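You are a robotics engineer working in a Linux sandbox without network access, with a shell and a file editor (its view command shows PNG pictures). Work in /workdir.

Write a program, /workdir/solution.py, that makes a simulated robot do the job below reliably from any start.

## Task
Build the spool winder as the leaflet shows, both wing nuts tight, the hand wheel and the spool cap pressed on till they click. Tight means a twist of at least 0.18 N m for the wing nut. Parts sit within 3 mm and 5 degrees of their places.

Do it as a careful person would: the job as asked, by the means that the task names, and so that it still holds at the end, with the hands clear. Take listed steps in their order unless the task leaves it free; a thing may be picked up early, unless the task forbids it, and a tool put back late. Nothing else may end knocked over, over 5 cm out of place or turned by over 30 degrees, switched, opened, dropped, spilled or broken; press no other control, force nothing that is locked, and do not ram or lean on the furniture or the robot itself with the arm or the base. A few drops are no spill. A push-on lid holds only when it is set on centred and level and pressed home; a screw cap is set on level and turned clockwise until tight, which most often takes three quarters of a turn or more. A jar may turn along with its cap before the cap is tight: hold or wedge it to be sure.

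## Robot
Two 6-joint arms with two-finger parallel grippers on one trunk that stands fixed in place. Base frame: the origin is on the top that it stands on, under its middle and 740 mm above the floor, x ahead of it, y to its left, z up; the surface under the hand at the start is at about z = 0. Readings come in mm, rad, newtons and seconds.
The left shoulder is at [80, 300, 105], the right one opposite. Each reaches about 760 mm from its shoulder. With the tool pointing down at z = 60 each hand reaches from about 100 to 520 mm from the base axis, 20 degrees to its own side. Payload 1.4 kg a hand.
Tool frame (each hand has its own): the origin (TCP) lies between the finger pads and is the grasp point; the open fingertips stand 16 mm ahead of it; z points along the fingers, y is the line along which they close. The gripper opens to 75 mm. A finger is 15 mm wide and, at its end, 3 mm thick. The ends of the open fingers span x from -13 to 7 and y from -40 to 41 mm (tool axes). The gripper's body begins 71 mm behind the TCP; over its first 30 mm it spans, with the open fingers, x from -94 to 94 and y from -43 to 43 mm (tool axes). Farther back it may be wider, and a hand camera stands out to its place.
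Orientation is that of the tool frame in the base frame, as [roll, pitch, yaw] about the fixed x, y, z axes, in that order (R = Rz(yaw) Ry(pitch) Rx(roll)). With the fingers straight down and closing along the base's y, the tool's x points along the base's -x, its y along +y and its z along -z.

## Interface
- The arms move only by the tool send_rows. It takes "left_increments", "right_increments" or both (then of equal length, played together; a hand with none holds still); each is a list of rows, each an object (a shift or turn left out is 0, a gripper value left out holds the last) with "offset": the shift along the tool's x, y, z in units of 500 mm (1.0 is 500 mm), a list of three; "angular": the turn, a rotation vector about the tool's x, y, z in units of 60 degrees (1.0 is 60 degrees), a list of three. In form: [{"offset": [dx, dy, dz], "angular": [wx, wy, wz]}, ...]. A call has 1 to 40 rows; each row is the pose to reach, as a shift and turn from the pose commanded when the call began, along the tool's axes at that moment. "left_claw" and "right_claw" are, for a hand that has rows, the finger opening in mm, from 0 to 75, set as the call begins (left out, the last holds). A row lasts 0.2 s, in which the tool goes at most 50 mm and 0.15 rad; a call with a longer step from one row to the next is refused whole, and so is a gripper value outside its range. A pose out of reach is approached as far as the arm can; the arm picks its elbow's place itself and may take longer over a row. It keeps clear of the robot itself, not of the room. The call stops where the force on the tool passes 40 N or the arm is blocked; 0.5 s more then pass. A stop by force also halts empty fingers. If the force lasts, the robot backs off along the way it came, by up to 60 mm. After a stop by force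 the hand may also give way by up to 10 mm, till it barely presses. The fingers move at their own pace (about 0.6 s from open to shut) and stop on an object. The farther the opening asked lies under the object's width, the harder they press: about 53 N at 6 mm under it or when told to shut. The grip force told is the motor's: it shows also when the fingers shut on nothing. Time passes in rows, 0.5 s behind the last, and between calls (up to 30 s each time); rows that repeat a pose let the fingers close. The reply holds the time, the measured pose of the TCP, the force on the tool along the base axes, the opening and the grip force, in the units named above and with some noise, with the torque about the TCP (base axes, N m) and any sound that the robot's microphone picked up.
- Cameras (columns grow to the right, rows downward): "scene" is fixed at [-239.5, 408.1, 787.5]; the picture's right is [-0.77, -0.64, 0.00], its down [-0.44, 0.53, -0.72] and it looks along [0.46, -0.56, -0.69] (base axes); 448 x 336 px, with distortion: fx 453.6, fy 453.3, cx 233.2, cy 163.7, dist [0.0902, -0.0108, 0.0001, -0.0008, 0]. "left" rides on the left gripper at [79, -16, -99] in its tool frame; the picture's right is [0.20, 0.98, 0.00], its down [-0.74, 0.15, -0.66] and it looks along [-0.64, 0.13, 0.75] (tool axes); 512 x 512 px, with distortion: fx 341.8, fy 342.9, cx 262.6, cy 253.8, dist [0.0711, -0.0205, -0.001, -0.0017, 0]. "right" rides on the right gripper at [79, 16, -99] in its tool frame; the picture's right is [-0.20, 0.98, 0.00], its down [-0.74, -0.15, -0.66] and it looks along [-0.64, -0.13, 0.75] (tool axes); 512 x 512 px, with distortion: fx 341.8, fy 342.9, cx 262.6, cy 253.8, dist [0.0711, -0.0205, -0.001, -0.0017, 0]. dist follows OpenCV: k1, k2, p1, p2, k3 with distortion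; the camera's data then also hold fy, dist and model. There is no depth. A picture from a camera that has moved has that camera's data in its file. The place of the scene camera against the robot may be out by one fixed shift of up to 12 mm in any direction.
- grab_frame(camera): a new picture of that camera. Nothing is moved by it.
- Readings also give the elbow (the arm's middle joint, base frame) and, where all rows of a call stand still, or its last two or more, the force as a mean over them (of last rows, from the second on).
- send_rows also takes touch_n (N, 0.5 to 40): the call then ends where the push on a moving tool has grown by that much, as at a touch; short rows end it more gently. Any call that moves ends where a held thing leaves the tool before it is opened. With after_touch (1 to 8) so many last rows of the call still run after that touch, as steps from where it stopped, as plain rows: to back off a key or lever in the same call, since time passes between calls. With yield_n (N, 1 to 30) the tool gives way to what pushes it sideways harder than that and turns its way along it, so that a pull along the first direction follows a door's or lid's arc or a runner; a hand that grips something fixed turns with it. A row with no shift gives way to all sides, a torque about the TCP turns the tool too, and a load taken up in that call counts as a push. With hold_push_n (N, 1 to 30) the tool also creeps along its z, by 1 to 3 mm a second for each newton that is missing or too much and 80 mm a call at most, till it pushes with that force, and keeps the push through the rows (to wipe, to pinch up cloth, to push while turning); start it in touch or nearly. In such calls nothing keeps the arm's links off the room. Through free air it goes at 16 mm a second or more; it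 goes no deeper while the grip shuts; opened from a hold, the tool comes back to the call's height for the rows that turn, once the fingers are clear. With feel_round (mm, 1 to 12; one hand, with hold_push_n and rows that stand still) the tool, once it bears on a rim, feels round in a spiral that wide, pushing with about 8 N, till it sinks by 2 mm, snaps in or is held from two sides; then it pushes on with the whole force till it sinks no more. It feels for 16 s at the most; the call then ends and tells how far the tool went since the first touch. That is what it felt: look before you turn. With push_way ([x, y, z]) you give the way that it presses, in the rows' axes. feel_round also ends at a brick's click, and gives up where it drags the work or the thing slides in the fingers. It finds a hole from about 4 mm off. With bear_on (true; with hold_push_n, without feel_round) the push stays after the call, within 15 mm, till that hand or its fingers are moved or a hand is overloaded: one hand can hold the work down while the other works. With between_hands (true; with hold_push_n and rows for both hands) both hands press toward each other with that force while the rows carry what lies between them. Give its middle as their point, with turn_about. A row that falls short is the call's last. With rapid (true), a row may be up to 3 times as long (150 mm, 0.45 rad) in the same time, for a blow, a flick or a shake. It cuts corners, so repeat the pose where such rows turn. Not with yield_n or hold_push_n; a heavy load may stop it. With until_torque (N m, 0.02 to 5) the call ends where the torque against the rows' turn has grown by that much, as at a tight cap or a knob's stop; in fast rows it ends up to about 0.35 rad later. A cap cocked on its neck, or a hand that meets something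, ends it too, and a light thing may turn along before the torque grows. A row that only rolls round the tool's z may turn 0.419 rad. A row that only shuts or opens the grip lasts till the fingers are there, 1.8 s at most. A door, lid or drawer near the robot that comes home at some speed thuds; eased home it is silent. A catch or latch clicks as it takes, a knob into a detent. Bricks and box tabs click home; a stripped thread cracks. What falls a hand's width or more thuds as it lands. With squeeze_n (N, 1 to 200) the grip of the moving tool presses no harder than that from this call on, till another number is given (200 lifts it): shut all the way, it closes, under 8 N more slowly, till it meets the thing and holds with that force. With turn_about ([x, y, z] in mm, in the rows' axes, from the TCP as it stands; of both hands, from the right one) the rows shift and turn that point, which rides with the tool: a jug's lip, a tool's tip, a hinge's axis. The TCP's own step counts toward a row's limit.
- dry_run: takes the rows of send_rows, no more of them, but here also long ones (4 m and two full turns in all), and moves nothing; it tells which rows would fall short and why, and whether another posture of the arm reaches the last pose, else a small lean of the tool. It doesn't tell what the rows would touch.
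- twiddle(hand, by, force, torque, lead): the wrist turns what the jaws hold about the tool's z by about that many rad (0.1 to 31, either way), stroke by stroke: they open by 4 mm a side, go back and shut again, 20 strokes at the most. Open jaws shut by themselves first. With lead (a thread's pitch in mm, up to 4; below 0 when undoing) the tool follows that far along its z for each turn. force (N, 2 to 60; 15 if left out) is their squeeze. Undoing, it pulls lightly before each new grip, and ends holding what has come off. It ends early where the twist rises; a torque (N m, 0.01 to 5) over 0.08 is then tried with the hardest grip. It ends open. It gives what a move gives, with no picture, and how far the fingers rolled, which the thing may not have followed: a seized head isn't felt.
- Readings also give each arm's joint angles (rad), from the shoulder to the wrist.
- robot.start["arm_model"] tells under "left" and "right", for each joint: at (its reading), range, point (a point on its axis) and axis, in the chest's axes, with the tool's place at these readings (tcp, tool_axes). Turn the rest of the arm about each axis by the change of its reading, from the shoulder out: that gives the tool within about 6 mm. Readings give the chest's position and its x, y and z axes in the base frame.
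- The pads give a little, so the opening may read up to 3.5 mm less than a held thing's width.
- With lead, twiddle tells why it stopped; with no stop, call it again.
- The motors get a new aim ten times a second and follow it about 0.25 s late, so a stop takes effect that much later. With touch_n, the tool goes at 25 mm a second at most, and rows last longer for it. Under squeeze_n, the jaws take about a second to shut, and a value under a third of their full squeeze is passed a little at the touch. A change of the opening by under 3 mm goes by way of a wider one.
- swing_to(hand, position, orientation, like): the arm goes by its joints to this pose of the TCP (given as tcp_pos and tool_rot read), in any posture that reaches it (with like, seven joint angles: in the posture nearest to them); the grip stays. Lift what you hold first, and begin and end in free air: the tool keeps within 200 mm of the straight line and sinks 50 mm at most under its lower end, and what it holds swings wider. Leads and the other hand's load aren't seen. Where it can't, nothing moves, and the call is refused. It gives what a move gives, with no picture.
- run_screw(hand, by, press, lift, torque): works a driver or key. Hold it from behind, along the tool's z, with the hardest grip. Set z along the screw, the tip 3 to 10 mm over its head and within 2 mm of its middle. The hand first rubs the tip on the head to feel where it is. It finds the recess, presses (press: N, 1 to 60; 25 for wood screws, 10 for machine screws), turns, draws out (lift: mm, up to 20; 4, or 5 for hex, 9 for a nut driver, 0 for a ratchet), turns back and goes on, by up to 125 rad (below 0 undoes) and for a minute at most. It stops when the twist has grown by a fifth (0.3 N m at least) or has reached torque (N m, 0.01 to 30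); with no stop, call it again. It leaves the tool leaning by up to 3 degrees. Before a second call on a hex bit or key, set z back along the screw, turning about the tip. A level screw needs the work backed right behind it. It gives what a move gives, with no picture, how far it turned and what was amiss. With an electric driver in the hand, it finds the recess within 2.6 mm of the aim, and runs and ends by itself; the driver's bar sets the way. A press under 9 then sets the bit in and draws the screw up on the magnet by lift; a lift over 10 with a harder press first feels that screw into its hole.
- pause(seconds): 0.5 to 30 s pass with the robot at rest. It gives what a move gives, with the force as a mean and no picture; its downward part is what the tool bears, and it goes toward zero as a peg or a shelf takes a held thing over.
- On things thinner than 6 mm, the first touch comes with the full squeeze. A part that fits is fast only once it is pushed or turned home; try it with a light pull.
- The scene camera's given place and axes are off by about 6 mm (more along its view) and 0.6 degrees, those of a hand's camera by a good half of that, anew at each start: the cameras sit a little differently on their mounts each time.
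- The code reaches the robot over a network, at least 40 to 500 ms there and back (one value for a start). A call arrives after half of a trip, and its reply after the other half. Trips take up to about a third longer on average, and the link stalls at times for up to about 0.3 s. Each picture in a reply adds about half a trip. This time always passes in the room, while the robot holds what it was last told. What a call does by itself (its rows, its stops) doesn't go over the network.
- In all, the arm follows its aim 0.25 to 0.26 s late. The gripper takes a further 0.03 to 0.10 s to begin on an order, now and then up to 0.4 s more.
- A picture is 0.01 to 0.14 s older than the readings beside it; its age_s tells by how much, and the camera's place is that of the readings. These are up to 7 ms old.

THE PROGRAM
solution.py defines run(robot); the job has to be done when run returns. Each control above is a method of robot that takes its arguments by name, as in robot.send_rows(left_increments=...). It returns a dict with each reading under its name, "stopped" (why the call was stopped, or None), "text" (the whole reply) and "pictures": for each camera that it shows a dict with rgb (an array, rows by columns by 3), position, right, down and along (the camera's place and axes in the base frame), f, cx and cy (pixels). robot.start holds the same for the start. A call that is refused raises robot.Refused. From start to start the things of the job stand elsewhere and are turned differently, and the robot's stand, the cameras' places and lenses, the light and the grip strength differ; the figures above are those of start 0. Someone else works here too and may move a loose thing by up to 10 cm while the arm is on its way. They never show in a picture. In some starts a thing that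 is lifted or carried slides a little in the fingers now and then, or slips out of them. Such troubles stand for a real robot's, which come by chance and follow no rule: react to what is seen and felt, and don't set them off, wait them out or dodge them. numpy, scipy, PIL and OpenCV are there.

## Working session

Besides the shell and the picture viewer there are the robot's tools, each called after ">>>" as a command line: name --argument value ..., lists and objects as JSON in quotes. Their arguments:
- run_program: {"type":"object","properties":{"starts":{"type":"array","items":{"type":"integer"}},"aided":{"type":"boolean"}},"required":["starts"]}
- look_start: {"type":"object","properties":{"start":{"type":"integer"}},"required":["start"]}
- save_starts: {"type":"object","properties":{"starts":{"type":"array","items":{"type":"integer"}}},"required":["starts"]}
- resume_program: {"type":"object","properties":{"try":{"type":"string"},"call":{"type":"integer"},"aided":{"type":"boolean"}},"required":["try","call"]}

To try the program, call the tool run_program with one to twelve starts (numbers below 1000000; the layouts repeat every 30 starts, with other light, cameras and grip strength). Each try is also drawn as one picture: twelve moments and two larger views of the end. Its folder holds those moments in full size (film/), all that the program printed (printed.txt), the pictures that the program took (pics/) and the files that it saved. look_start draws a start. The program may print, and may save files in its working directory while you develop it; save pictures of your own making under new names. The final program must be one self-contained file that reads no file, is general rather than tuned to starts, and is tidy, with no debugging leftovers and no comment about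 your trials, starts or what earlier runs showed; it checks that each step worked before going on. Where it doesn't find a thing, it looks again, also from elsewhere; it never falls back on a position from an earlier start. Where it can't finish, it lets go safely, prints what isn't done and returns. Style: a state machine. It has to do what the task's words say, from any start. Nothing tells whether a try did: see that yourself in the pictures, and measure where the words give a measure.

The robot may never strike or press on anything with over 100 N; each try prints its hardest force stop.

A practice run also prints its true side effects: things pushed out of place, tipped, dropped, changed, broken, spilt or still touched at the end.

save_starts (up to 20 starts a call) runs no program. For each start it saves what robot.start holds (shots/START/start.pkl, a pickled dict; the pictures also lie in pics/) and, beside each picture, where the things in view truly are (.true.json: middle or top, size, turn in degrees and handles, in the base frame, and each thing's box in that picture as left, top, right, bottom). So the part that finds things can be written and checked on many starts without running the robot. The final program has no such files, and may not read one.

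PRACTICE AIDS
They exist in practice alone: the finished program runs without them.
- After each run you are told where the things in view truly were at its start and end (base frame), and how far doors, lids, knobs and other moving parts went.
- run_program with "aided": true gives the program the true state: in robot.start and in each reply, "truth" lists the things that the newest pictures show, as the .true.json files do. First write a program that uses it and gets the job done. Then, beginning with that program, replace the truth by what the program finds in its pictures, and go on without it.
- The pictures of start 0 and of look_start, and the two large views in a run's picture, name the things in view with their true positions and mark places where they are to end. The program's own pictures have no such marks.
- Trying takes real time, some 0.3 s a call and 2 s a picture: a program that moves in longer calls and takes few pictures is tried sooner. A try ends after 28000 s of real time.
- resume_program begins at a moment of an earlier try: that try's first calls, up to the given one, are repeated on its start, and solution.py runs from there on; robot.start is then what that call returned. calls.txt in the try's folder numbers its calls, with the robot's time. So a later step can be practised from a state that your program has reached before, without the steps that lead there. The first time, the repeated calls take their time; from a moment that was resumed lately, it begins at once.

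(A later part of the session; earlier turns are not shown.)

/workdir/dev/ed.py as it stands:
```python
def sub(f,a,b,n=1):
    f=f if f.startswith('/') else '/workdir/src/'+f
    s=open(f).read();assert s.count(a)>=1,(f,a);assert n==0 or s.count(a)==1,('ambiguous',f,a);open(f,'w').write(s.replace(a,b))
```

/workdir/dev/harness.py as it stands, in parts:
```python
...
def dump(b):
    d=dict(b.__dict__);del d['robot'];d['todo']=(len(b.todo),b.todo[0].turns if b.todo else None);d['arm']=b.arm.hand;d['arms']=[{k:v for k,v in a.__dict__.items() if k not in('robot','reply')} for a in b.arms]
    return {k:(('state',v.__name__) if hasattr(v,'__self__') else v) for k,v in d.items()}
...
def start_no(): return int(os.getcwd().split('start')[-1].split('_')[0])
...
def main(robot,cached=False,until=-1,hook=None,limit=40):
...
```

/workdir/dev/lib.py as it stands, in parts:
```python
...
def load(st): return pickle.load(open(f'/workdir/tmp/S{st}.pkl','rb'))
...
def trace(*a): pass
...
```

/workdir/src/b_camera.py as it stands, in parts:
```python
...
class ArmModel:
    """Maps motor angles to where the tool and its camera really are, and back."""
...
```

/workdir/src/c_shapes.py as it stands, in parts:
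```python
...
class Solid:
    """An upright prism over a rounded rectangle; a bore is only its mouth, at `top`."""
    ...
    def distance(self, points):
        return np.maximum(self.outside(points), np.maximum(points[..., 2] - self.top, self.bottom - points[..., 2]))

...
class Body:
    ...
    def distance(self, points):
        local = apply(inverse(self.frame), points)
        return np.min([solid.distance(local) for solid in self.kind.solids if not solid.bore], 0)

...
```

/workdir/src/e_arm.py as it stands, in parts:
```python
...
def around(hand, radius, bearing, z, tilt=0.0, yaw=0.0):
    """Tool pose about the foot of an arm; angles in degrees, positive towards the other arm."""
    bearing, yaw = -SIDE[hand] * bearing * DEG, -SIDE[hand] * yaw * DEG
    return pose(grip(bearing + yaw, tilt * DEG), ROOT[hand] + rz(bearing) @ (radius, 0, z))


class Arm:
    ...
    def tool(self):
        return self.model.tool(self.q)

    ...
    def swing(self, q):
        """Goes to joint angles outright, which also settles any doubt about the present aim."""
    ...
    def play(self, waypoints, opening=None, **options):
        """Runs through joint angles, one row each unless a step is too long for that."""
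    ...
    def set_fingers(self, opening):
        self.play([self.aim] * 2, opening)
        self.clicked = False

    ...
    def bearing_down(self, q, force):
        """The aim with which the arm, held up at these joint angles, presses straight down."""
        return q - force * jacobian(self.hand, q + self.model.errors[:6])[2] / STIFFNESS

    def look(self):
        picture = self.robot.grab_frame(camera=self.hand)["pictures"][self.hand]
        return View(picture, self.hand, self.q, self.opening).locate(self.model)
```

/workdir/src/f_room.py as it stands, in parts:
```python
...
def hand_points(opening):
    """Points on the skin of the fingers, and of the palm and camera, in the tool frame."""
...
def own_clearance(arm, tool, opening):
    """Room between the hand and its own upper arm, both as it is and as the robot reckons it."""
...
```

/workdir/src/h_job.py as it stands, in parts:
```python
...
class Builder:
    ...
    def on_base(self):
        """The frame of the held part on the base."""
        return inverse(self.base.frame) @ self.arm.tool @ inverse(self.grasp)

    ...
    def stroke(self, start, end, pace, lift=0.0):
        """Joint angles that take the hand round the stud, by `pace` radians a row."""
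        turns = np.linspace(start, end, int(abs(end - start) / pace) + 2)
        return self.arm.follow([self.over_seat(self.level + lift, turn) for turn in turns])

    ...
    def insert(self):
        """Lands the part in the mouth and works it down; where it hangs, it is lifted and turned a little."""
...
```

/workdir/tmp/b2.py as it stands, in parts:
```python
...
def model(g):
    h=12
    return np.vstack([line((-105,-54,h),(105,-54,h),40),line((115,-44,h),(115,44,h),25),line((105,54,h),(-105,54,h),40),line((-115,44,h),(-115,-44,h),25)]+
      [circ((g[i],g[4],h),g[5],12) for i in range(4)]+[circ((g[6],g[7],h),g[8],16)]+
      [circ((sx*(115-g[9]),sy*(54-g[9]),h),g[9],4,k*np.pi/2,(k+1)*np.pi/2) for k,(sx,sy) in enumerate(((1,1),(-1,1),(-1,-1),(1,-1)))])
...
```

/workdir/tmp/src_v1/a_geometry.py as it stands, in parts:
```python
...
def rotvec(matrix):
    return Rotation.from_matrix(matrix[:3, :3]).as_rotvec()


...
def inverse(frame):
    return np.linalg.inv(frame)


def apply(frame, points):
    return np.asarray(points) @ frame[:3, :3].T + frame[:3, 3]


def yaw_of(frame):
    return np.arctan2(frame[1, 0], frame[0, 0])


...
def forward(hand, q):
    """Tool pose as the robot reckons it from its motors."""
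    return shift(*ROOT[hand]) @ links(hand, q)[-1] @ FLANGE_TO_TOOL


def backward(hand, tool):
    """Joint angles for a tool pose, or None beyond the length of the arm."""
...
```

View /workdir/runs/017_start11/film.png

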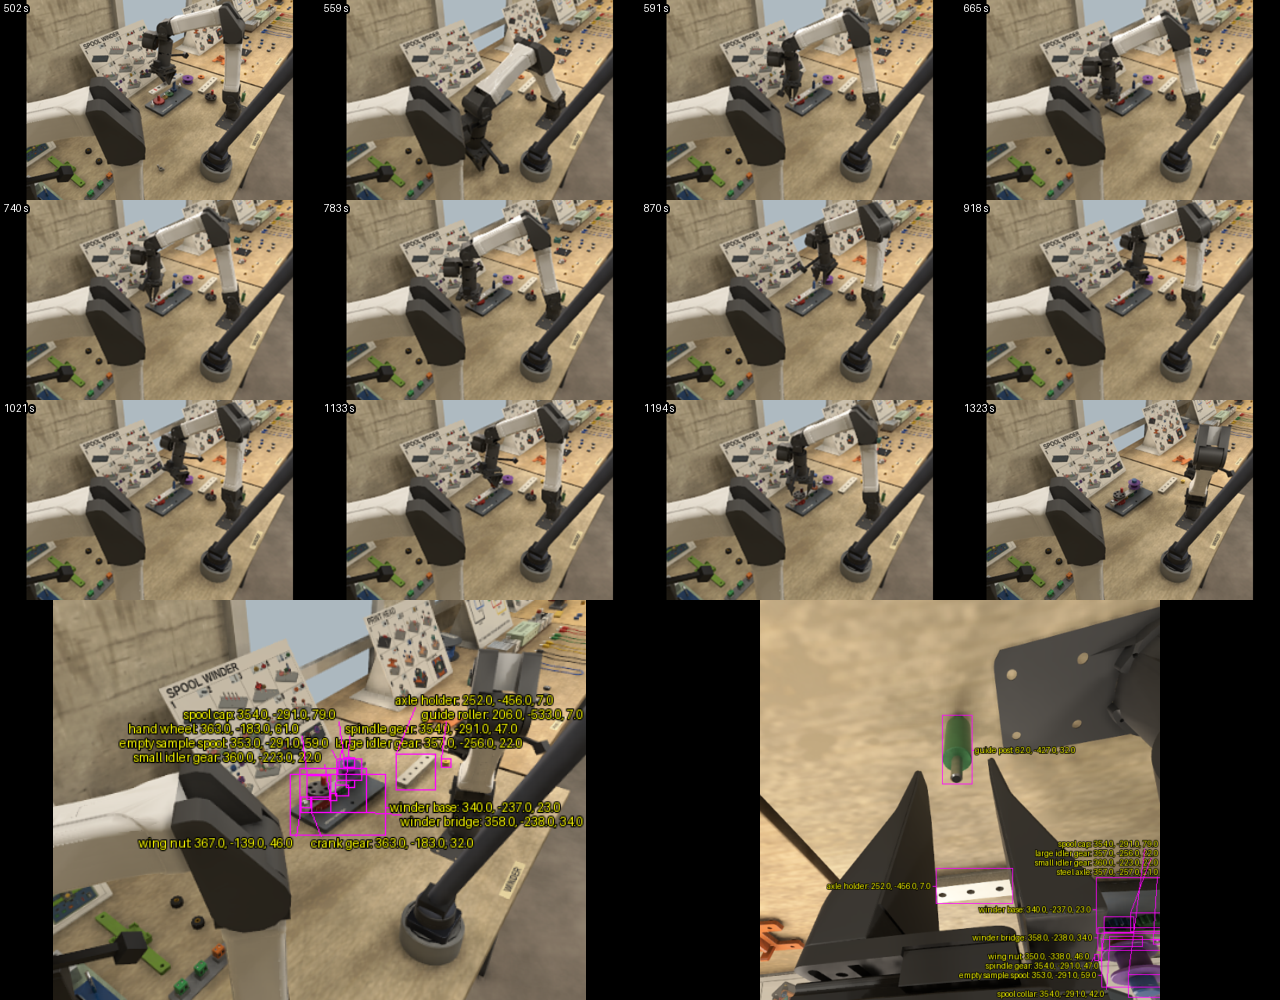

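```bash
cd /workdir
cat > solution.py <<'E'
import sys; sys.path.insert(0,'/workdir/dev')
import harness,lib
from lib import *
def hook(b,st):
    if st.__name__!='tighten': return st
    a=b.arm;F=14;a.play([a.bearing_down(a.q,s*F) for s in (.25,.5,.75,1)]);turn=b.turn
    while turn>b.stroke_end+.1:
        t0,turn=turn,turn-8*DEG;P=[a.bearing_down(q,F) for q in b.stroke(t0,turn,.125)];a.play(P+P[-1:]*3)
        a.look();T={t['name']:t for t in b.robot.truth if t['name']!='wing nut' or t['centre'][2]>30}
        lib.trace('%.0f %.1f'%(turn/DEG,yaw_of(b.on_base())/DEG),((a.aim-a.q)*1e3).round(),a.reply['right_force'],a.reply['right_torque'],a.opening,[(T[k]['yaw'],T[k]['centre']) for k in('wing nut','winder base') if k in T])
        if a.twist>1.3 or 'heard' in a.reply['text']: break
    print(a.reply['text'])
    raise SystemExit('done')
def run(robot):
    if robot.start['t']>1: return harness.main(robot,cached=True,hook=hook,limit=8)
    st=harness.start_no();a=Arm(robot,'right');out=[];t0=time.time()
    for bearing in [(-135,-15),(-120,0),(-105,30),(-90,45),(-75,60),(-60,75),(-45,90),(-30,105)][st%8]:
        a.swing(backward('right',around('right',200,np.clip(bearing,-120,60),150)));a.set_fingers(35 if st<8 else 75);T0=forward('right',a.aim)
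        for r,yaw in product((95,110,125,140,160,185),(0,70,-70)):
            zs=[150,120,100]+list(range(80,1,-6));P=[around('right',r,bearing,z+16,0,yaw) for z in zs];S=[inverse(T0)@p for p in P]
            try: t=robot.dry_run(right_increments=[{"offset":(s[:3,3]/500).tolist(),"angular":(rotvec(s)/(60*DEG)).tolist()} for s in S])['text']
            except robot.Refused as e: t=str(e)
            out.append((bearing,r,yaw,a.opening,zs,P,t))
    pickle.dump(out,open('dry.pkl','wb'));print(len(out),time.time()-t0)
E
```

```text
(no output)
```

>>> run_program --starts '[1,3,4,5,6,11]' --aided true

```text
start 1: the program ran to its end; ended at 8 s after 40 calls; force stops 0; side effects: none; picture: runs/018_start1/film.png
truly, at the start (base frame, mm): winder base middle [302.0, -26.0, 23.0], turned -90.0 degrees; crank gear middle [310.0, 288.0, 18.0], turned 152.0 degrees; small idler gear middle [431.0, 132.0, 8.0], turned 40.0 degrees; large idler gear middle [284.0, 152.0, 8.0], turned -83.0 degrees; spindle gear middle [78.0, 148.0, 33.0], turned -100.0 degrees; winder pillar middle [198.0, 11.0, 8.0], turned 8.0 degrees; winder bridge middle [449.0, -28.0, 4.0], turned -81.0 degrees; spool collar middle [408.0, -226.0, 4.0], turned -8.0 degrees; empty sample spool middle [354.0, -314.0, 13.0], turned -73.0 degrees; guide post middle [341.0, -186.0, 32.0], turned 97.0 degrees; wing nut middle [410.0, 305.0, 8.0], turned 49.0 degrees; wing nut middle [152.0, 62.0, 8.0], turned 6.0 degrees; hand wheel middle [463.0, -294.0, 21.0], turned 85.0 degrees; spool cap middle [181.0, -286.0, 7.0], turned -156.0 degrees; fluted nut middle [400.0, 390.0, 6.0], turned -90.0 degrees; fluted nut middle [335.0, 400.0, 6.0], turned -90.0 degrees
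truly, at the end (base frame, mm): winder base middle [302.0, -26.0, 23.0], turned -90.0 degrees; steel axle middle [275.0, -175.0, 21.0], turned -88.0 degrees; steel axle middle [276.0, -207.0, 21.0], turned -88.0 degrees; steel axle middle [277.0, -239.0, 21.0], turned -88.0 degrees; steel axle middle [278.0, -271.0, 21.0], turned -88.0 degrees; crank gear middle [310.0, 288.0, 18.0], turned 152.0 degrees; small idler gear middle [431.0, 132.0, 8.0], turned 40.0 degrees; large idler gear middle [284.0, 152.0, 8.0], turned -83.0 degrees; spindle gear middle [78.0, 148.0, 33.0], turned -100.0 degrees; winder bridge middle [449.0, -28.0, 4.0], turned -81.0 degrees; spool collar middle [408.0, -226.0, 4.0], turned -8.0 degrees; empty sample spool middle [354.0, -314.0, 13.0], turned -73.0 degrees; guide post middle [341.0, -186.0, 32.0], turned 97.0 degrees; wing nut middle [410.0, 305.0, 8.0], turned 49.0 degrees; hand wheel middle [463.0, -294.0, 21.0], turned 85.0 degrees; spool cap middle [181.0, -286.0, 7.0], turned -156.0 degrees
36 16.116525888442993

start 3: the program ran to its end; ended at 8 s after 40 calls; force stops 0; side effects: none; picture: runs/018_start3/film.png
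truly, at the start (base frame, mm): winder base middle [315.0, -222.0, 23.0], turned -88.0 degrees; steel axle middle [247.0, -476.0, 21.0], turned -86.0 degrees; steel axle middle [250.0, -508.0, 21.0], turned -86.0 degrees; crank gear middle [325.0, 21.0, 18.0], turned 29.0 degrees; small idler gear middle [211.0, -228.0, 8.0], turned 95.0 degrees; large idler gear middle [415.0, -22.0, 8.0], turned 78.0 degrees; spindle gear middle [101.0, 106.0, 33.0], turned 55.0 degrees; winder pillar middle [163.0, -193.0, 8.0], turned 112.0 degrees; winder pillar middle [144.0, -46.0, 8.0], turned -170.0 degrees; winder bridge middle [431.0, -210.0, 4.0], turned -89.0 degrees; spool collar middle [503.0, -520.0, 4.0], turned -141.0 degrees; empty sample spool middle [206.0, -320.0, 13.0], turned -95.0 degrees; guide roller middle [318.0, -431.0, 7.0], turned -177.0 degrees; wing nut middle [83.0, -7.0, 8.0], turned 15.0 degrees; wing nut middle [347.0, 127.0, 8.0], turned 180.0 degrees; hand wheel middle [152.0, -418.0, 21.0], turned -41.0 degrees
truly, at the end (base frame, mm): winder base middle [315.0, -222.0, 23.0], turned -88.0 degrees; crank gear middle [325.0, 21.0, 18.0], turned 29.0 degrees; small idler gear middle [211.0, -228.0, 8.0], turned 95.0 degrees; large idler gear middle [415.0, -22.0, 8.0], turned 78.0 degrees; spindle gear middle [101.0, 106.0, 33.0], turned 55.0 degrees; winder pillar middle [163.0, -193.0, 8.0], turned 112.0 degrees; winder pillar middle [144.0, -46.0, 8.0], turned -170.0 degrees; winder bridge middle [431.0, -210.0, 4.0], turned -89.0 degrees; empty sample spool middle [206.0, -320.0, 13.0], turned -95.0 degrees; guide roller middle [318.0, -431.0, 7.0], turned -177.0 degrees; wing nut middle [83.0, -7.0, 8.0], turned 15.0 degrees; wing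 nut middle [347.0, 127.0, 8.0], turned 180.0 degrees; hand wheel middle [152.0, -418.0, 21.0], turned -41.0 degrees; spool cap middle [376.0, -425.0, 7.0], turned 120.0 degrees; fan bracket middle [395.0, 285.0, 7.0], turned -2.0 degrees; fluted nut middle [400.0, 190.0, 6.0], turned -90.0 degrees
36 13.902966976165771

start 4: the program ran to its end; ended at 16 s after 40 calls; force stops 0; side effects: none; picture: runs/018_start4/film.png
truly, at the start (base frame, mm): winder base middle [321.0, -219.0, 23.0], turned -90.0 degrees; steel axle middle [261.0, -486.0, 21.0], turned -88.0 degrees; crank gear middle [136.0, -26.0, 18.0], turned -173.0 degrees; small idler gear middle [354.0, -20.0, 8.0], turned -78.0 degrees; large idler gear middle [151.0, -230.0, 8.0], turned 133.0 degrees; spindle gear middle [136.0, -150.0, 33.0], turned 44.0 degrees; winder pillar middle [136.0, 129.0, 8.0], turned 139.0 degrees; winder pillar middle [236.0, -142.0, 8.0], turned -94.0 degrees; winder bridge middle [423.0, -163.0, 4.0], turned -93.0 degrees; spool collar middle [424.0, -482.0, 4.0], turned -53.0 degrees; guide post middle [232.0, -253.0, 32.0], turned -73.0 degrees; guide roller middle [387.0, -542.0, 7.0], turned -39.0 degrees; wing nut middle [413.0, -10.0, 8.0], turned -84.0 degrees; wing nut middle [407.0, 108.0, 8.0], turned 73.0 degrees; hand wheel middle [423.0, -384.0, 21.0], turned -75.0 degrees; spool cap middle [623.0, -521.0, 7.0], turned 26.0 degrees
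truly, at the end (base frame, mm): winder base middle [321.0, -219.0, 23.0], turned -90.0 degrees; crank gear middle [136.0, -26.0, 18.0], turned -173.0 degrees; small idler gear middle [354.0, -20.0, 8.0], turned -78.0 degrees; large idler gear middle [151.0, -230.0, 8.0], turned 133.0 degrees; spindle gear middle [136.0, -150.0, 33.0], turned 44.0 degrees; winder pillar middle [136.0, 129.0, 8.0], turned 139.0 degrees; winder pillar middle [236.0, -142.0, 8.0], turned -94.0 degrees; winder bridge middle [423.0, -163.0, 4.0], turned -93.0 degrees; guide post middle [232.0, -253.0, 32.0], turned -73.0 degrees; wing nut middle [413.0, -10.0, 8.0], turned -84.0 degrees; wing nut middle [407.0, 108.0, 8.0], turned 73.0 degrees; fan bracket middle [395.0, 285.0, 7.0], turned -2.0 degrees; fluted nut middle [400.0, 190.0, 6.0], turned -90.0 degrees; fluted nut middle [335.0, 200.0, 6.0], turned -90.0 degrees; terminal block middle [255.0, 227.0, 17.0], turned -90.0 degrees; control board middle [363.0, 450.0, 31.0], turned -90.0 degrees
36 22.137638092041016

start 5: the program ran to its end; ended at 13 s after 40 calls; force stops 0; side effects: none; picture: runs/018_start5/film.png
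truly, at the start (base frame, mm): winder base middle [345.0, -34.0, 23.0], turned -88.0 degrees; crank gear middle [404.0, 166.0, 18.0], turned 41.0 degrees; small idler gear middle [185.0, -26.0, 8.0], turned 97.0 degrees; large idler gear middle [201.0, -106.0, 8.0], turned 52.0 degrees; spindle gear middle [327.0, 288.0, 33.0], turned -119.0 degrees; winder pillar middle [374.0, 270.0, 8.0], turned -104.0 degrees; winder bridge middle [470.0, -50.0, 4.0], turned -84.0 degrees; spool collar middle [169.0, -248.0, 4.0], turned -157.0 degrees; empty sample spool middle [345.0, -344.0, 13.0], turned -142.0 degrees; guide post middle [442.0, -301.0, 32.0], turned -115.0 degrees; guide roller middle [504.0, -338.0, 7.0], turned 66.0 degrees; wing nut middle [142.0, 136.0, 8.0], turned 74.0 degrees; wing nut middle [214.0, 231.0, 8.0], turned -7.0 degrees; hand wheel middle [122.0, -152.0, 21.0], turned -95.0 degrees; spool cap middle [466.0, -393.0, 7.0], turned -111.0 degrees; fluted nut middle [400.0, 340.0, 6.0], turned -90.0 degrees
truly, at the end (base frame, mm): winder base middle [345.0, -34.0, 23.0], turned -88.0 degrees; steel axle middle [259.0, -218.0, 21.0], turned -87.0 degrees; crank gear middle [404.0, 166.0, 18.0], turned 41.0 degrees; small idler gear middle [185.0, -26.0, 8.0], turned 97.0 degrees; large idler gear middle [201.0, -106.0, 8.0], turned 52.0 degrees; spindle gear middle [327.0, 288.0, 33.0], turned -119.0 degrees; winder pillar middle [374.0, 270.0, 8.0], turned -104.0 degrees; winder bridge middle [470.0, -50.0, 4.0], turned -84.0 degrees; spool collar middle [169.0, -248.0, 4.0], turned -157.0 degrees; guide post middle [442.0, -301.0, 32.0], turned -115.0 degrees; guide roller middle [504.0, -338.0, 7.0], turned 66.0 degrees; wing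 nut middle [142.0, 136.0, 8.0], turned 74.0 degrees; wing nut middle [214.0, 231.0, 8.0], turned -7.0 degrees; hand wheel middle [122.0, -152.0, 21.0], turned -95.0 degrees; spool cap middle [466.0, -393.0, 7.0], turned -111.0 degrees; fluted nut middle [400.0, 340.0, 6.0], turned -90.0 degrees
36 18.71242642402649

start 6: the program ran to its end; ended at 25 s after 40 calls; force stops 0; side effects: none; picture: runs/018_start6/film.png
truly, at the start (base frame, mm): winder base middle [341.0, -338.0, 23.0], turned -84.0 degrees; crank gear middle [338.0, -87.0, 18.0], turned 67.0 degrees; small idler gear middle [238.0, -191.0, 8.0], turned 14.0 degrees; large idler gear middle [190.0, -38.0, 8.0], turned 93.0 degrees; spindle gear middle [417.0, -118.0, 33.0], turned -17.0 degrees; winder pillar middle [333.0, 35.0, 8.0], turned 4.0 degrees; winder bridge middle [474.0, -380.0, 4.0], turned -87.0 degrees; spool collar middle [475.0, -610.0, 4.0], turned 31.0 degrees; empty sample spool middle [91.0, -466.0, 13.0], turned 62.0 degrees; guide post middle [373.0, -672.0, 32.0], turned 91.0 degrees; guide roller middle [211.0, -355.0, 7.0], turned 47.0 degrees; wing nut middle [467.0, -185.0, 8.0], turned -90.0 degrees; wing nut middle [358.0, -9.0, 8.0], turned -57.0 degrees; hand wheel middle [390.0, -600.0, 21.0], turned -137.0 degrees; spool cap middle [122.0, -361.0, 7.0], turned 79.0 degrees; control board middle [363.0, 350.0, 31.0], turned -90.0 degrees
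truly, at the end (base frame, mm): winder base middle [341.0, -338.0, 23.0], turned -84.0 degrees; crank gear middle [338.0, -87.0, 18.0], turned 67.0 degrees; small idler gear middle [238.0, -191.0, 8.0], turned 14.0 degrees; large idler gear middle [190.0, -38.0, 8.0], turned 93.0 degrees; spindle gear middle [417.0, -118.0, 33.0], turned -17.0 degrees; winder pillar middle [246.0, -264.0, 8.0], turned -125.0 degrees; winder pillar middle [333.0, 35.0, 8.0], turned 4.0 degrees; winder bridge middle [474.0, -380.0, 4.0], turned -87.0 degrees; spool collar middle [475.0, -610.0, 4.0], turned 31.0 degrees; empty sample spool middle [91.0, -466.0, 13.0], turned 62.0 degrees; guide post middle [373.0, -672.0, 32.0], turned 91.0 degrees; guide roller middle [211.0, -355.0, 7.0], turned 47.0 degrees; wing nut middle [467.0, -185.0, 8.0], turned -90.0 degrees; hand wheel middle [390.0, -600.0, 21.0], turned -137.0 degrees; control board middle [363.0, 350.0, 31.0], turned -90.0 degrees; fan bracket middle [395.0, 185.0, 7.0], turned -2.0 degrees
36 29.369714736938477

start 11: the program ran to its end; ended at 14 s after 40 calls; force stops 0; side effects: none; picture: runs/018_start11/film.png
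truly, at the start (base frame, mm): winder base middle [341.0, -237.0, 23.0], turned -95.0 degrees; steel axle middle [255.0, -391.0, 21.0], turned -90.0 degrees; steel axle middle [255.0, -423.0, 21.0], turned -90.0 degrees; steel axle middle [255.0, -487.0, 21.0], turned -90.0 degrees; crank gear middle [210.0, -224.0, 18.0], turned 47.0 degrees; small idler gear middle [196.0, 50.0, 8.0], turned -86.0 degrees; large idler gear middle [210.0, -17.0, 8.0], turned -163.0 degrees; spindle gear middle [339.0, 23.0, 33.0], turned -126.0 degrees; winder pillar middle [414.0, 5.0, 8.0], turned 97.0 degrees; winder pillar middle [249.0, -155.0, 8.0], turned -121.0 degrees; winder bridge middle [450.0, -271.0, 4.0], turned -90.0 degrees; spool collar middle [322.0, -514.0, 4.0], turned -77.0 degrees; empty sample spool middle [360.0, -433.0, 13.0], turned -58.0 degrees; guide roller middle [206.0, -533.0, 7.0], turned -78.0 degrees; wing nut middle [145.0, 105.0, 8.0], turned 178.0 degrees; wing nut middle [320.0, 112.0, 8.0], turned 68.0 degrees
truly, at the end (base frame, mm): winder base middle [341.0, -237.0, 23.0], turned -95.0 degrees; steel axle middle [255.0, -391.0, 21.0], turned -90.0 degrees; steel axle middle [255.0, -423.0, 21.0], turned -90.0 degrees; steel axle middle [255.0, -487.0, 21.0], turned -90.0 degrees; crank gear middle [210.0, -224.0, 18.0], turned 47.0 degrees; small idler gear middle [196.0, 50.0, 8.0], turned -86.0 degrees; large idler gear middle [210.0, -17.0, 8.0], turned -163.0 degrees; spindle gear middle [339.0, 23.0, 33.0], turned -126.0 degrees; winder pillar middle [414.0, 5.0, 8.0], turned 97.0 degrees; winder pillar middle [249.0, -155.0, 8.0], turned -121.0 degrees; winder bridge middle [450.0, -271.0, 4.0], turned -90.0 degrees; spool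 collar middle [322.0, -514.0, 4.0], turned -77.0 degrees; empty sample spool middle [360.0, -433.0, 13.0], turned -58.0 degrees; guide post middle [62.0, -427.0, 32.0], turned 67.0 degrees; guide roller middle [206.0, -533.0, 7.0], turned -78.0 degrees; wing nut middle [145.0, 105.0, 8.0], turned 178.0 degrees
36 22.86246681213379
```

>>> resume_program --try "017_start11" --call 376 --aided true

```text
start 11: the program ran to its end; ended at 851 s after 45 calls; force stops 0; side effects: wd bridge is still touched; wd nut0 is still touched; picture: runs/019_start11/film.png
truly, at the start (base frame, mm): winder base middle [341.0, -237.0, 23.0], turned -95.0 degrees; steel axle middle [255.0, -391.0, 21.0], turned -90.0 degrees; steel axle middle [255.0, -423.0, 21.0], turned -90.0 degrees; steel axle middle [255.0, -487.0, 21.0], turned -90.0 degrees; crank gear middle [210.0, -224.0, 18.0], turned 47.0 degrees; small idler gear middle [196.0, 50.0, 8.0], turned -86.0 degrees; large idler gear middle [210.0, -17.0, 8.0], turned -163.0 degrees; spindle gear middle [339.0, 23.0, 33.0], turned -126.0 degrees; winder pillar middle [414.0, 5.0, 8.0], turned 97.0 degrees; winder pillar middle [249.0, -155.0, 8.0], turned -121.0 degrees; winder bridge middle [450.0, -271.0, 4.0], turned -90.0 degrees; spool collar middle [322.0, -514.0, 4.0], turned -77.0 degrees; empty sample spool middle [360.0, -433.0, 13.0], turned -58.0 degrees; guide roller middle [206.0, -533.0, 7.0], turned -78.0 degrees; wing nut middle [145.0, 105.0, 8.0], turned 178.0 degrees; wing nut middle [320.0, 112.0, 8.0], turned 68.0 degrees
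truly, at the end (base frame, mm): winder base middle [289.0, -192.0, 23.0], turned -138.0 degrees; steel axle middle [288.0, -218.0, 21.0], turned -103.0 degrees; steel axle middle [313.0, -195.0, 21.0], turned -92.0 degrees; crank gear middle [342.0, -168.0, 32.0], turned 43.0 degrees; small idler gear middle [313.0, -195.0, 22.0], turned -127.0 degrees; large idler gear middle [288.0, -218.0, 22.0], turned 133.0 degrees; spindle gear middle [262.0, -241.0, 47.0], turned 132.0 degrees; winder pillar middle [375.0, -138.0, 22.0], turned -138.0 degrees; winder bridge middle [300.0, -206.0, 34.0], turned -138.0 degrees; spool collar middle [322.0, -514.0, 4.0], turned -77.0 degrees; empty sample spool middle [360.0, -433.0, 13.0], turned -58.0 degrees; guide post middle [62.0, -427.0, 32.0], turned 67.0 degrees; wing nut middle [375.0, -138.0, 45.0], turned 139.0 degrees; hand wheel middle [189.0, -357.0, 21.0], turned -81.0 degrees; spool cap middle [446.0, -444.0, 7.0], turned -42.0 degrees; axis driver middle [260.0, 600.0, 11.0], turned -82.0 degrees
t: 850.8
left_tcp_pos: [215.5, 455.9, 150.0]
left_tool_rot: [-3.14, 0.0, -2.354]
left_force: [0.4, 0.3, -0.1]
left_mean force: [0.08, -0.15, -0.22]
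left_torque: [0.02, -0.03, 0.01]
left_gripper_width: 75.1
left_gripper_force: 0.0
left_joint angles: [-0.789, -0.028, 0.0, 1.754, 1.415, 1.569, -0.002]
left_elbow: [69.0, 309.1, 369.0]
right_tcp_pos: [372.9, -138.4, 52.6]
right_tool_rot: [3.133, 0.031, 2.124]
right_force: [1.8, 1.3, 11.0]
right_mean force: [2.39, 1.4, 11.93]
right_torque: [-0.08, 0.12, 0.1]
right_gripper_width: 12.2
right_gripper_force: 53.3
right_joint angles: [0.367, 0.347, 0.0, 1.702, 1.08, 1.6, 1.384]
right_elbow: [163.1, -261.0, 352.9]
right joints allow a turn about the tool's z of: [0.524, -3.665]
chest position: [-0.2, 0.3, 105.0]
chest axes: [[1.0, 0.0, 0.0001], [0.0, 1.0, -0.0001], [-0.0001, 0.0001, 1.0]]
left 8
```

```bash
cd /workdir && sed 's/  */ /g' runs/019_start11/out.txt | cut -c1-200; python - <<'E'
import pickle,glob,re
D=[]
for f in sorted(glob.glob('/workdir/runs/018*/dry.pkl')): D+=pickle.load(open(f,'rb'))
R={}
for b,r,y,o,zs,P,t in D:
    l=[x for x in t.split('\n') if 'short' in x]
    rows=[int(x) for x in re.findall(r'\d+',l[0].split(':')[1].split('(')[0])] if l else []
    R.setdefault((b,round(o/10)*10),{}).setdefault(r,[]).append(zs[rows[0]-1] if rows else 0)
for k in sorted(R): print(k,R[k])
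print([x for x in D[0][-1].split('\n') if 'short' in x or 'post' in x or 'lean' in x])
E
```

```text
 376 804 resumed /workdir/runs/017_start11/cp_11_tighten_c376_t804.2.pkl 0.0
 379 808 202 -157.7 [ -3. 65. 28. -18. -54. 13.] [-2.6, -0.4, 14.1] [-0.1, 0.0, 0.04] 11.9 [(-55.0, [367.0, -138.0, 46.0]), (-95.0, [341.0, -236.0, 23.0])]
 381 810 194 -165.0 [ -6. 67. 25. -25. -53. 23.] [-2.2, -0.3, 12.4] [-0.06, -0.02, 0.07] 11.9 [(-63.0, [367.0, -138.0, 46.0]), (-95.0, [341.0, -236.0, 23.0])]
 383 812 186 -172.9 [ -7. 66. 24. -32. -51. 24.] [0.0, 0.2, 12.7] [-0.03, 0.18, 0.11] 11.9 [(-70.0, [367.0, -138.0, 46.0]), (-95.0, [341.0, -236.0, 23.0])]
 385 814 178 179.4 [ -7. 64. 27. -43. -47. 29.] [-0.4, -0.7, 13.5] [0.02, 0.09, 0.15] 11.9 [(-77.0, [367.0, -138.0, 46.0]), (-95.0, [341.0, -236.0, 23.0])]
 387 816 170 171.8 [ -9. 67. 22. -44. -41. 35.] [-0.3, -0.5, 12.5] [-0.02, 0.21, 0.21] 11.9 [(-85.0, [367.0, -138.0, 46.0]), (-95.0, [341.0, -236.0, 23.0])]
 389 818 162 164.2 [ -9. 64. 25. -54. -34. 41.] [-1.4, -1.0, 14.7] [0.01, 0.11, 0.35] 12.2 [(-91.0, [367.0, -138.0, 46.0]), (-95.0, [341.0, -236.0, 23.0])]
 391 820 154 156.8 [-11. 66. 22. -55. -29. 49.] [-1.9, -1.2, 13.2] [-0.04, 0.0, 0.4] 12.2 [(-97.0, [367.0, -138.0, 46.0]), (-95.0, [341.0, -236.0, 23.0])]
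 393 822 146 149.5 [-14. 68. 19. -56. -25. 59.] [-1.8, -0.5, 13.5] [0.13, 0.01, 0.47] 12.2 [(-104.0, [367.0, -138.0, 46.0]), (-95.0, [340.0, -236.0, 23.0])]
 395 824 138 142.0 [-16. 65. 23. -62. -18. 66.] [-1.6, -0.1, 11.8] [-0.12, -0.12, 0.54] 12.4 [(-111.0, [367.0, -138.0, 46.0]), (-96.0, [339.0, -235.0, 23.0])]
 397 826 130 134.4 [-18. 62. 23. -59. -14. 71.] [-1.2, 0.9, 12.8] [-0.25, -0.14, 0.63] 12.4 [(-118.0, [367.0, -137.0, 46.0]), (-96.0, [338.0, -235.0, 23.0])]
 399 828 122 126.9 [-22. 56. 31. -58. -9. 77.] [-0.5, 1.8, 11.5] [-0.34, -0.15, 0.69] 12.4 [(-125.0, [367.0, -137.0, 46.0]), (-98.0, [336.0, -233.0, 23.0])]
 401 830 114 118.1 [-23. 50. 38. -54. -5. 62.] [0.3, 2.6, 13.3] [-0.37, -0.1, 0.61] 12.4 [(-133.0, [368.0, -136.0, 46.0]), (-103.0, [328.0, -229.0, 23.0])]
 403 832 106 110.6 [-23. 43. 45. -51. 3. 69.] [0.4, 1.1, 14.2] [-0.38, -0.27, 0.64] 12.4 [(-140.0, [369.0, -135.0, 46.0]), (-106.0, [323.0, -226.0, 23.0])]
 405 834 98 102.4 [-21. 48. 38. -37. 10. 68.] [0.3, 2.9, 13.5] [-0.37, -0.14, 0.62] 12.7 [(-148.0, [370.0, -136.0, 46.0]), (-111.0, [318.0, -223.0, 23.0])]
 407 836 90 94.6 [-21. 43. 45. -35. 13. 72.] [0.8, 2.5, 15.1] [-0.35, -0.13, 0.65] 12.7 [(-155.0, [371.0, -135.0, 46.0]), (-117.0, [310.0, -217.0, 23.0])]
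 409 838 82 86.8 [-20. 45. 43. -25. 15. 76.] [1.7, 3.0, 14.0] [-0.37, -0.03, 0.66] 13.0 [(-162.0, [372.0, -137.0, 46.0]), (-122.0, [303.0, -212.0, 23.0])]
 411 840 74 78.6 [-20. 45. 45. -17. 16. 73.] [1.8, 1.5, 12.7] [-0.42, 0.04, 0.66] 13.2 [(-169.0, [373.0, -137.0, 46.0]), (-128.0, [297.0, -205.0, 23.0])]
 413 843 66 70.3 [-18. 45. 45. -9. 17. 71.] [1.8, 3.0, 14.1] [-0.51, 0.15, 0.65] 13.5 [(-177.0, [374.0, -138.0, 46.0]), (-132.0, [293.0, -200.0, 23.0])]
 415 845 58 62.2 [-16. 45. 45. 4. 21. 71.] [2.6, 3.5, 12.8] [-0.41, 0.13, 0.6] 14.0 [(176.0, [375.0, -138.0, 46.0]), (-137.0, [289.0, -193.0, 23.0])]
 417 847 50 50.4 [-8. 42. 46. 0. 31. 12.] [1.1, 2.1, 11.4] [-0.2, 0.03, 0.06] 12.2 [(156.0, [375.0, -138.0, 46.0]), (-138.0, [289.0, -192.0, 23.0])]
 419 849 42 42.2 [-6. 43. 44. 10. 35. 10.] [1.8, 1.4, 11.1] [-0.07, 0.03, 0.08] 12.2 [(147.0, [375.0, -138.0, 46.0]), (-138.0, [289.0, -192.0, 23.0])]
 421 851 34 34.0 [-6. 45. 43. 19. 36. 6.] [1.8, 1.3, 11.0] [-0.08, 0.12, 0.1] 12.2 [(139.0, [375.0, -138.0, 45.0]), (-138.0, [289.0, -192.0, 23.0])]
 421 851 ABORT done
 421 851 END todo 8 cpu 2 wall 197
(-120, 40) {95: [150, 150, 150], 110: [150, 150, 150], 125: [150, 150, 150], 140: [44, 150, 150], 160: [14, 0, 0], 185: [0, 0, 0]}
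(-90, 40) {95: [150, 150, 150], 110: [150, 150, 150], 125: [150, 150, 150], 140: [44, 150, 150], 160: [8, 0, 0], 185: [0, 0, 0]}
(-90, 80) {95: [150, 150, 150], 110: [150, 150, 150], 125: [150, 150, 150], 140: [44, 150, 150], 160: [8, 8, 8], 185: [0, 0, 0]}
(-75, 40) {95: [150, 150, 150], 110: [150, 150, 150], 125: [150, 150, 150], 140: [44, 150, 150], 160: [8, 0, 0], 185: [0, 0, 0]}
(-60, 30) {95: [150, 150, 150], 110: [150, 150, 150], 125: [150, 150, 150], 140: [44, 150, 150], 160: [8, 0, 0], 185: [0, 0, 0]}
(-45, 30) {95: [150, 150, 150], 110: [150, 150, 150], 125: [150, 150, 150], 140: [44, 150, 150], 160: [8, 0, 0], 185: [0, 0, 0]}
(0, 40) {95: [150, 150, 150], 110: [150, 150, 150], 125: [150, 150, 150], 140: [44, 150, 150], 160: [8, 0, 0], 185: [0, 0, 0]}
(45, 40) {95: [150, 150, 150], 110: [150, 150, 150], 125: [150, 150, 150], 140: [44, 150, 150], 160: [8, 0, 0], 185: [0, 0, 0]}
(45, 80) {95: [150, 150, 150], 110: [150, 150, 150], 125: [150, 150, 150], 140: [44, 150, 150], 160: [8, 0, 0], 185: [0, 0, 0]}
(60, 40) {95: [150, 150, 150], 110: [150, 150, 150], 125: [150, 150, 150], 140: [44, 150, 150], 160: [8, 0, 0], 185: [0, 0, 0]}
(75, 30) {95: [150, 150, 150], 110: [150, 150, 150], 125: [150, 150, 150], 140: [44, 150, 150], 160: [8, 0, 0], 185: [0, 0, 0]}
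(90, 30) {95: [150, 150, 150], 110: [150, 150, 150], 125: [150, 150, 150], 140: [44, 150, 150], 160: [8, 0, 0], 185: [26, 32, 0]}
['right hand would fall short: row 1, 4, 5, 6, 7, 8, 9, 10, 11, 12, 13, 14, 15, 16, 17 (row 1: joint 4 at its end (1 is at the shoulder); short by 32.0 mm and 0.0 rad; no clear posture reaches the last pose from here)']
```

```bash
cd /workdir
cat > tmp/k4.py <<'E'
import sys,re; sys.path.insert(0,'/workdir/dev')
from lib import *
class FA(Arm):
    def __init__(s,h,m): s.hand=h;s.model=m
a=FA('right',ArmModel('right'))
def bad(t):
    l=[x for x in t.split('\n') if 'short' in x]
    return ([int(x) for x in re.findall(r'\d+',l[0].split(':')[1].split('(')[0])],l[0].split('(',1)[1][:75]) if l else ([],'')
if __name__=='__main__':
  D=[]
  for f in sorted(glob.glob('/workdir/runs/018*/dry.pkl')): D+=pickle.load(open(f,'rb'))
  for b,r,y,o,zs,P,t in D:
    if b in(-90,) and o<50 or b==90 and r==185:
        rows,why=bad(t);print(b,r,y,' '.join(('%d:%d'%(z,own_clearance(a,a.model.tool(backward('right',p)),o)))+('*' if i+1 in rows else '') for i,(z,p) in enumerate(zip(zs,P))),why[:50])
  for roll,tilt,yaw,rs,P,t in pickle.load(open(glob.glob('/workdir/runs/016*/dry.pkl')[0],'rb')):
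    if roll==0 and yaw in (0,60,90,-60):
        rows,why=bad(t);i=rows[0]-1 if rows else -1;q=backward('right',P[i]);print(tilt,yaw,rs[i],round(own_clearance(a,a.model.tool(q),75)),q,why)
E
python tmp/k4.py
```

```text
-90 95 0 150:17* 120:7 100:0 80:-9* 74:-12* 68:-14* 62:-17* 56:-20* 50:-23* 44:-25* 38:-28* 32:-30* 26:-33* 20:-35* 14:-36* 8:-38* 2:-39* row 1: joint 4 at its end (1 is at the shoulder); 
-90 95 70 150:23* 120:10 100:6 80:0 74:-1 68:-2* 62:-5* 56:-8* 50:-9* 44:-12* 38:-15* 32:-17* 26:-17* 20:-16* 14:-14* 8:-11* 2:-8* row 1: joint 4 at its end (1 is at the shoulder); 
-90 95 -70 150:23* 120:10* 100:6 80:0 74:-1* 68:-2* 62:-5* 56:-8* 50:-9* 44:-12* 38:-15* 32:-17* 26:-17* 20:-16* 14:-14* 8:-11* 2:-8* row 1: joint 4 at its end (1 is at the shoulder); 
-90 110 0 150:21* 120:12 100:5 80:-3 74:-5* 68:-8* 62:-10* 56:-13* 50:-16* 44:-18* 38:-21* 32:-23* 26:-26* 20:-28* 14:-30* 8:-32* 2:-34* row 1: joint 4 at its end (1 is at the shoulder); 
-90 110 70 150:35* 120:24 100:20 80:14 74:12 68:9 62:7 56:5 50:2* 44:0* 38:-1* 32:-2* 26:-2* 20:-2* 14:0* 8:1* 2:3* row 1: joint 4 at its end (1 is at the shoulder); 
-90 110 -70 150:35* 120:24 100:20 80:14 74:12 68:9 62:7 56:5 50:2* 44:0* 38:-1* 32:-2* 26:-2* 20:-2* 14:0* 8:1* 2:3* row 1: joint 4 at its end (1 is at the shoulder); 
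-90 125 0 150:26* 120:18 100:11 80:3 74:1 68:0 62:-3 56:-5* 50:-7* 44:-10* 38:-12* 32:-14* 26:-17* 20:-19* 14:-21* 8:-23* 2:-25* row 1: joint 4 at its end (1 is at the shoulder); 
-90 125 70 150:48* 120:38 100:35 80:28 74:25 68:23 62:21 56:18 50:16* 44:14* 38:13* 32:12* 26:12* 20:12* 14:13* 8:15* 2:17* row 1: joint 4 at its end (1 is at the shoulder); 
-90 125 -70 150:48* 120:38 100:35 80:28 74:25 68:23 62:21 56:18 50:16* 44:14* 38:13* 32:12* 26:12* 20:12* 14:13* 8:15* 2:17* row 1: joint 4 at its end (1 is at the shoulder); 
-90 140 0 150:31 120:24 100:18 80:11 74:9 68:7 62:5 56:3 50:1 44:0* 38:-2* 32:-5* 26:-6* 20:-8* 14:-10* 8:-12* 2:-14* row 10: the arm would meet the robot's body; short
-90 140 70 150:61* 120:53 100:49 80:41 74:39 68:37 62:34 56:32 50:30 44:28 38:27 32:27 26:26 20:27 14:28* 8:29* 2:31* row 1: joint 4 at its end (1 is at the shoulder); 
-90 140 -70 150:61* 120:53 100:49 80:41 74:39 68:37 62:34 56:32 50:30 44:28 38:27 32:27 26:26 20:27 14:28* 8:29* 2:31* row 1: joint 4 at its end (1 is at the shoulder); 
-90 160 0 150:38 120:33 100:28 80:22 74:21 68:19 62:17 56:15 50:14 44:12 38:10 32:9 26:7 20:6 14:4 8:3* 2:2* row 16: the arm would meet the robot's body; short
-90 160 70 150:80 120:72 100:66 80:59 74:57 68:55 62:53 56:51 50:49 44:48 38:47 32:46 26:46 20:47 14:47 8:48 2:50 
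-90 160 -70 150:80 120:72 100:66 80:59 74:57 68:55 62:53 56:51 50:49 44:48 38:47 32:46 26:46 20:47 14:47 8:48 2:50 
-90 185 0 150:47 120:44 100:41 80:37 74:36 68:35 62:33 56:32 50:31 44:30 38:29 32:28 26:26 20:25 14:25 8:24 2:23 
-90 185 70 150:97 120:91 100:86 80:81 74:79 68:78 62:76 56:75 50:73 44:72 38:72 32:71 26:71 20:71 14:72 8:73 2:74 
-90 185 -70 150:97 120:91 100:86 80:81 74:79 68:78 62:76 56:75 50:73 44:72 38:72 32:71 26:71 20:71 14:72 8:73 2:74 
90 185 0 150:47 120:44 100:41 80:37 74:36 68:35 62:33 56:32 50:31 44:30 38:29 32:28 26:26* 20:25* 14:25* 8:24* 2:23* row 13: the arm would meet the robot's body; short
90 185 70 150:97 120:91 100:86 80:81 74:79 68:78 62:76 56:75 50:73 44:72 38:72 32:71* 26:71* 20:71* 14:72* 8:73* 2:74* row 12: the arm would meet the robot's body; short
90 185 -70 150:97 120:91 100:86 80:81 74:79 68:78 62:76 56:75 50:73 44:72 38:72 32:71 26:71 20:71 14:72 8:73 2:74 
0 0 150 -5 [ 0.   -0.22  2.44  0.93  1.57 -0.  ] row 4: the arm would meet the robot's body; short by 13.0 mm and 0.0 rad; n
0 60 115 -1 [ 0.27 -0.46  2.59  1.02  1.57 -0.78] row 11: the arm would meet the robot's body; short by 5.0 mm and 0.0 rad; n
0 90 125 -3 [ 0.34 -0.51  2.61  1.04  1.57 -1.23] row 9: the arm would meet the robot's body; short by 4.0 mm and 0.0 rad; no
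0 -60 115 -1 [-0.27 -0.46  2.59  1.02  1.57  0.78] row 11: the arm would meet the robot's body; short by 5.0 mm and 0.0 rad; n
-20 0 110 -2 [ 0.    0.03  2.36  1.11  1.57 -0.  ] row 12: the arm would meet the robot's body; short by 6.0 mm and 0.0 rad; n
-20 60 95 -3 [ 0.55 -0.15  2.52  1.09  1.74 -0.47] row 15: the arm would meet the robot's body; short by 8.0 mm and 0.0 rad; n
-20 90 115 -7 [ 0.73 -0.25  2.59  1.05  1.83 -0.81] row 11: the arm would meet the robot's body; short by 5.0 mm and 0.0 rad; n
-20 -60 75 0 [-0.62 -0.22  2.57  1.11  1.43  0.41] row 19: the arm would meet the robot's body; short by 8.0 mm and 0.0 rad; n
-38 0 75 -4 [ 0.    0.26  2.33  1.21  1.57 -0.  ] row 19: the arm would meet the robot's body; short by 4.0 mm and 0.0 rad; n
-38 60 90 -6 [ 0.66  0.21  2.4   1.16  1.8  -0.31] row 16: the arm would meet the robot's body; short by 7.0 mm and 0.0 rad; n
-38 90 105 2 [ 0.95  0.1   2.52  1.09  1.94 -0.51] row 13: the arm would meet the robot's body; short by 4.0 mm and 0.0 rad; n
-38 -60 70 14 [-0.73  0.16  2.46  1.16  1.37  0.26] row 20: the arm would meet the robot's body; short by 7.0 mm and 0.0 rad; n
20 0 200 -4 [ 0.   -0.4   2.56  0.64  1.57 -0.  ] row 1: the arm would meet the robot's body; short by 9.0 mm and 0.052 rad; 
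20 60 130 -2 [-0.15 -0.63  2.65  0.99  1.25 -1.18] row 8: the arm would meet the robot's body; short by 5.0 mm and 0.0 rad; no
20 90 130 -2 [-0.16 -0.5   2.59  1.11  1.23 -1.74] row 8: the arm would meet the robot's body; short by 3.0 mm and 0.0 rad; no
20 -60 130 -2 [ 0.15 -0.63  2.65  0.99  1.89  1.18] row 8: the arm would meet the robot's body; short by 7.0 mm and 0.0 rad; no
```

```bash
cd /workdir && cat > tmp/k5.py <<'E'
import sys; sys.path.insert(0,'/workdir/tmp')
from k4 import *
D=[]
for f in sorted(glob.glob('/workdir/runs/018*/dry.pkl')): D+=pickle.load(open(f,'rb'))
R={}
for b,r,y,o,zs,P,t in D:
    rows,why=bad(t);i=len(zs)
    while i in rows and i>3: i-=1
    R.setdefault((b,int(round(o/5)*5)),{}).setdefault(r,[]).append(zs[i] if i<len(zs) else 0)
for k in sorted(R): print(k,R[k])
E
python tmp/k5.py
```

```text
(-120, 35) {95: [80, 68, 74], 110: [74, 50, 32], 125: [56, 14, 0], 140: [44, 0, 0], 160: [14, 0, 0], 185: [0, 0, 0]}
(-90, 35) {95: [80, 68, 74], 110: [74, 50, 50], 125: [56, 50, 50], 140: [44, 14, 14], 160: [8, 0, 0], 185: [0, 0, 0]}
(-90, 75) {95: [80, 80, 80], 110: [74, 80, 80], 125: [56, 50, 50], 140: [44, 50, 50], 160: [8, 8, 8], 185: [0, 0, 0]}
(-75, 35) {95: [80, 68, 74], 110: [74, 50, 50], 125: [56, 50, 50], 140: [44, 0, 2], 160: [8, 0, 0], 185: [0, 0, 0]}
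(-60, 35) {95: [80, 68, 74], 110: [74, 8, 50], 125: [56, 0, 8], 140: [44, 0, 0], 160: [8, 0, 0], 185: [0, 0, 0]}
(-45, 35) {95: [80, 68, 74], 110: [74, 0, 8], 125: [62, 0, 0], 140: [44, 0, 0], 160: [8, 0, 0], 185: [0, 0, 0]}
(0, 35) {95: [80, 68, 74], 110: [74, 0, 0], 125: [62, 0, 0], 140: [44, 0, 0], 160: [8, 0, 0], 185: [0, 0, 0]}
(45, 35) {95: [80, 68, 74], 110: [74, 26, 0], 125: [62, 0, 0], 140: [44, 0, 0], 160: [8, 0, 0], 185: [0, 0, 0]}
(45, 75) {95: [80, 80, 80], 110: [74, 80, 80], 125: [62, 44, 44], 140: [44, 0, 0], 160: [8, 0, 0], 185: [0, 0, 0]}
(60, 35) {95: [80, 68, 74], 110: [74, 50, 50], 125: [62, 20, 0], 140: [44, 0, 0], 160: [8, 0, 0], 185: [0, 0, 0]}
(75, 35) {95: [80, 68, 74], 110: [74, 50, 50], 125: [62, 50, 50], 140: [44, 14, 2], 160: [8, 0, 0], 185: [0, 0, 0]}
(90, 35) {95: [80, 68, 80], 110: [74, 50, 56], 125: [62, 50, 56], 140: [44, 26, 20], 160: [8, 0, 0], 185: [26, 32, 0]}
```

```bash
cd /workdir && cat > tmp/k6.py <<'E'
import sys; sys.path.insert(0,'/workdir/tmp')
from k4 import *
D=[]
for f in sorted(glob.glob('/workdir/runs/018*/dry.pkl')): D+=pickle.load(open(f,'rb'))
X=[];Y=[]
for b,r,y,o,zs,P,t in D:
    rows,why=bad(t)
    if r in(95,185) or y==0 or (o>50 and r<130): continue
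    for i in range(3,len(zs)): X.append(apply(P[i],hand_points(round(o))[0])-ROOT['right']);Y.append(i+1 in rows)
X=np.array(X);Y=np.array(Y);print(len(Y),Y.sum());res=[]
for hx,hy,hz,x0 in product(range(36,56,2),range(102,120,2),(48,50,52),(0,-3,3)):
    d=Solid(hx,hy,0,0,hz,x=x0).distance(X).min(1);res.append((((d<2)!=Y).sum(),hx,hy,hz,x0,round(d[Y].max(),1),round(d[~Y].min(),1)))
print(sorted(res)[:6])
E
python tmp/k6.py
```

```text
1232 248
[(np.int64(50), 40, 106, 50, -3, np.float64(8.0), np.float64(-5.4)), (np.int64(51), 36, 106, 52, -3, np.float64(11.8), np.float64(-2.7)), (np.int64(52), 38, 106, 52, -3, np.float64(9.8), np.float64(-4.7)), (np.int64(52), 40, 106, 52, -3, np.float64(7.8), np.float64(-5.4)), (np.int64(53), 36, 106, 52, 0, np.float64(8.8), np.float64(-3.4)), (np.int64(53), 38, 106, 50, 0, np.float64(8.0), np.float64(-3.7))]
```

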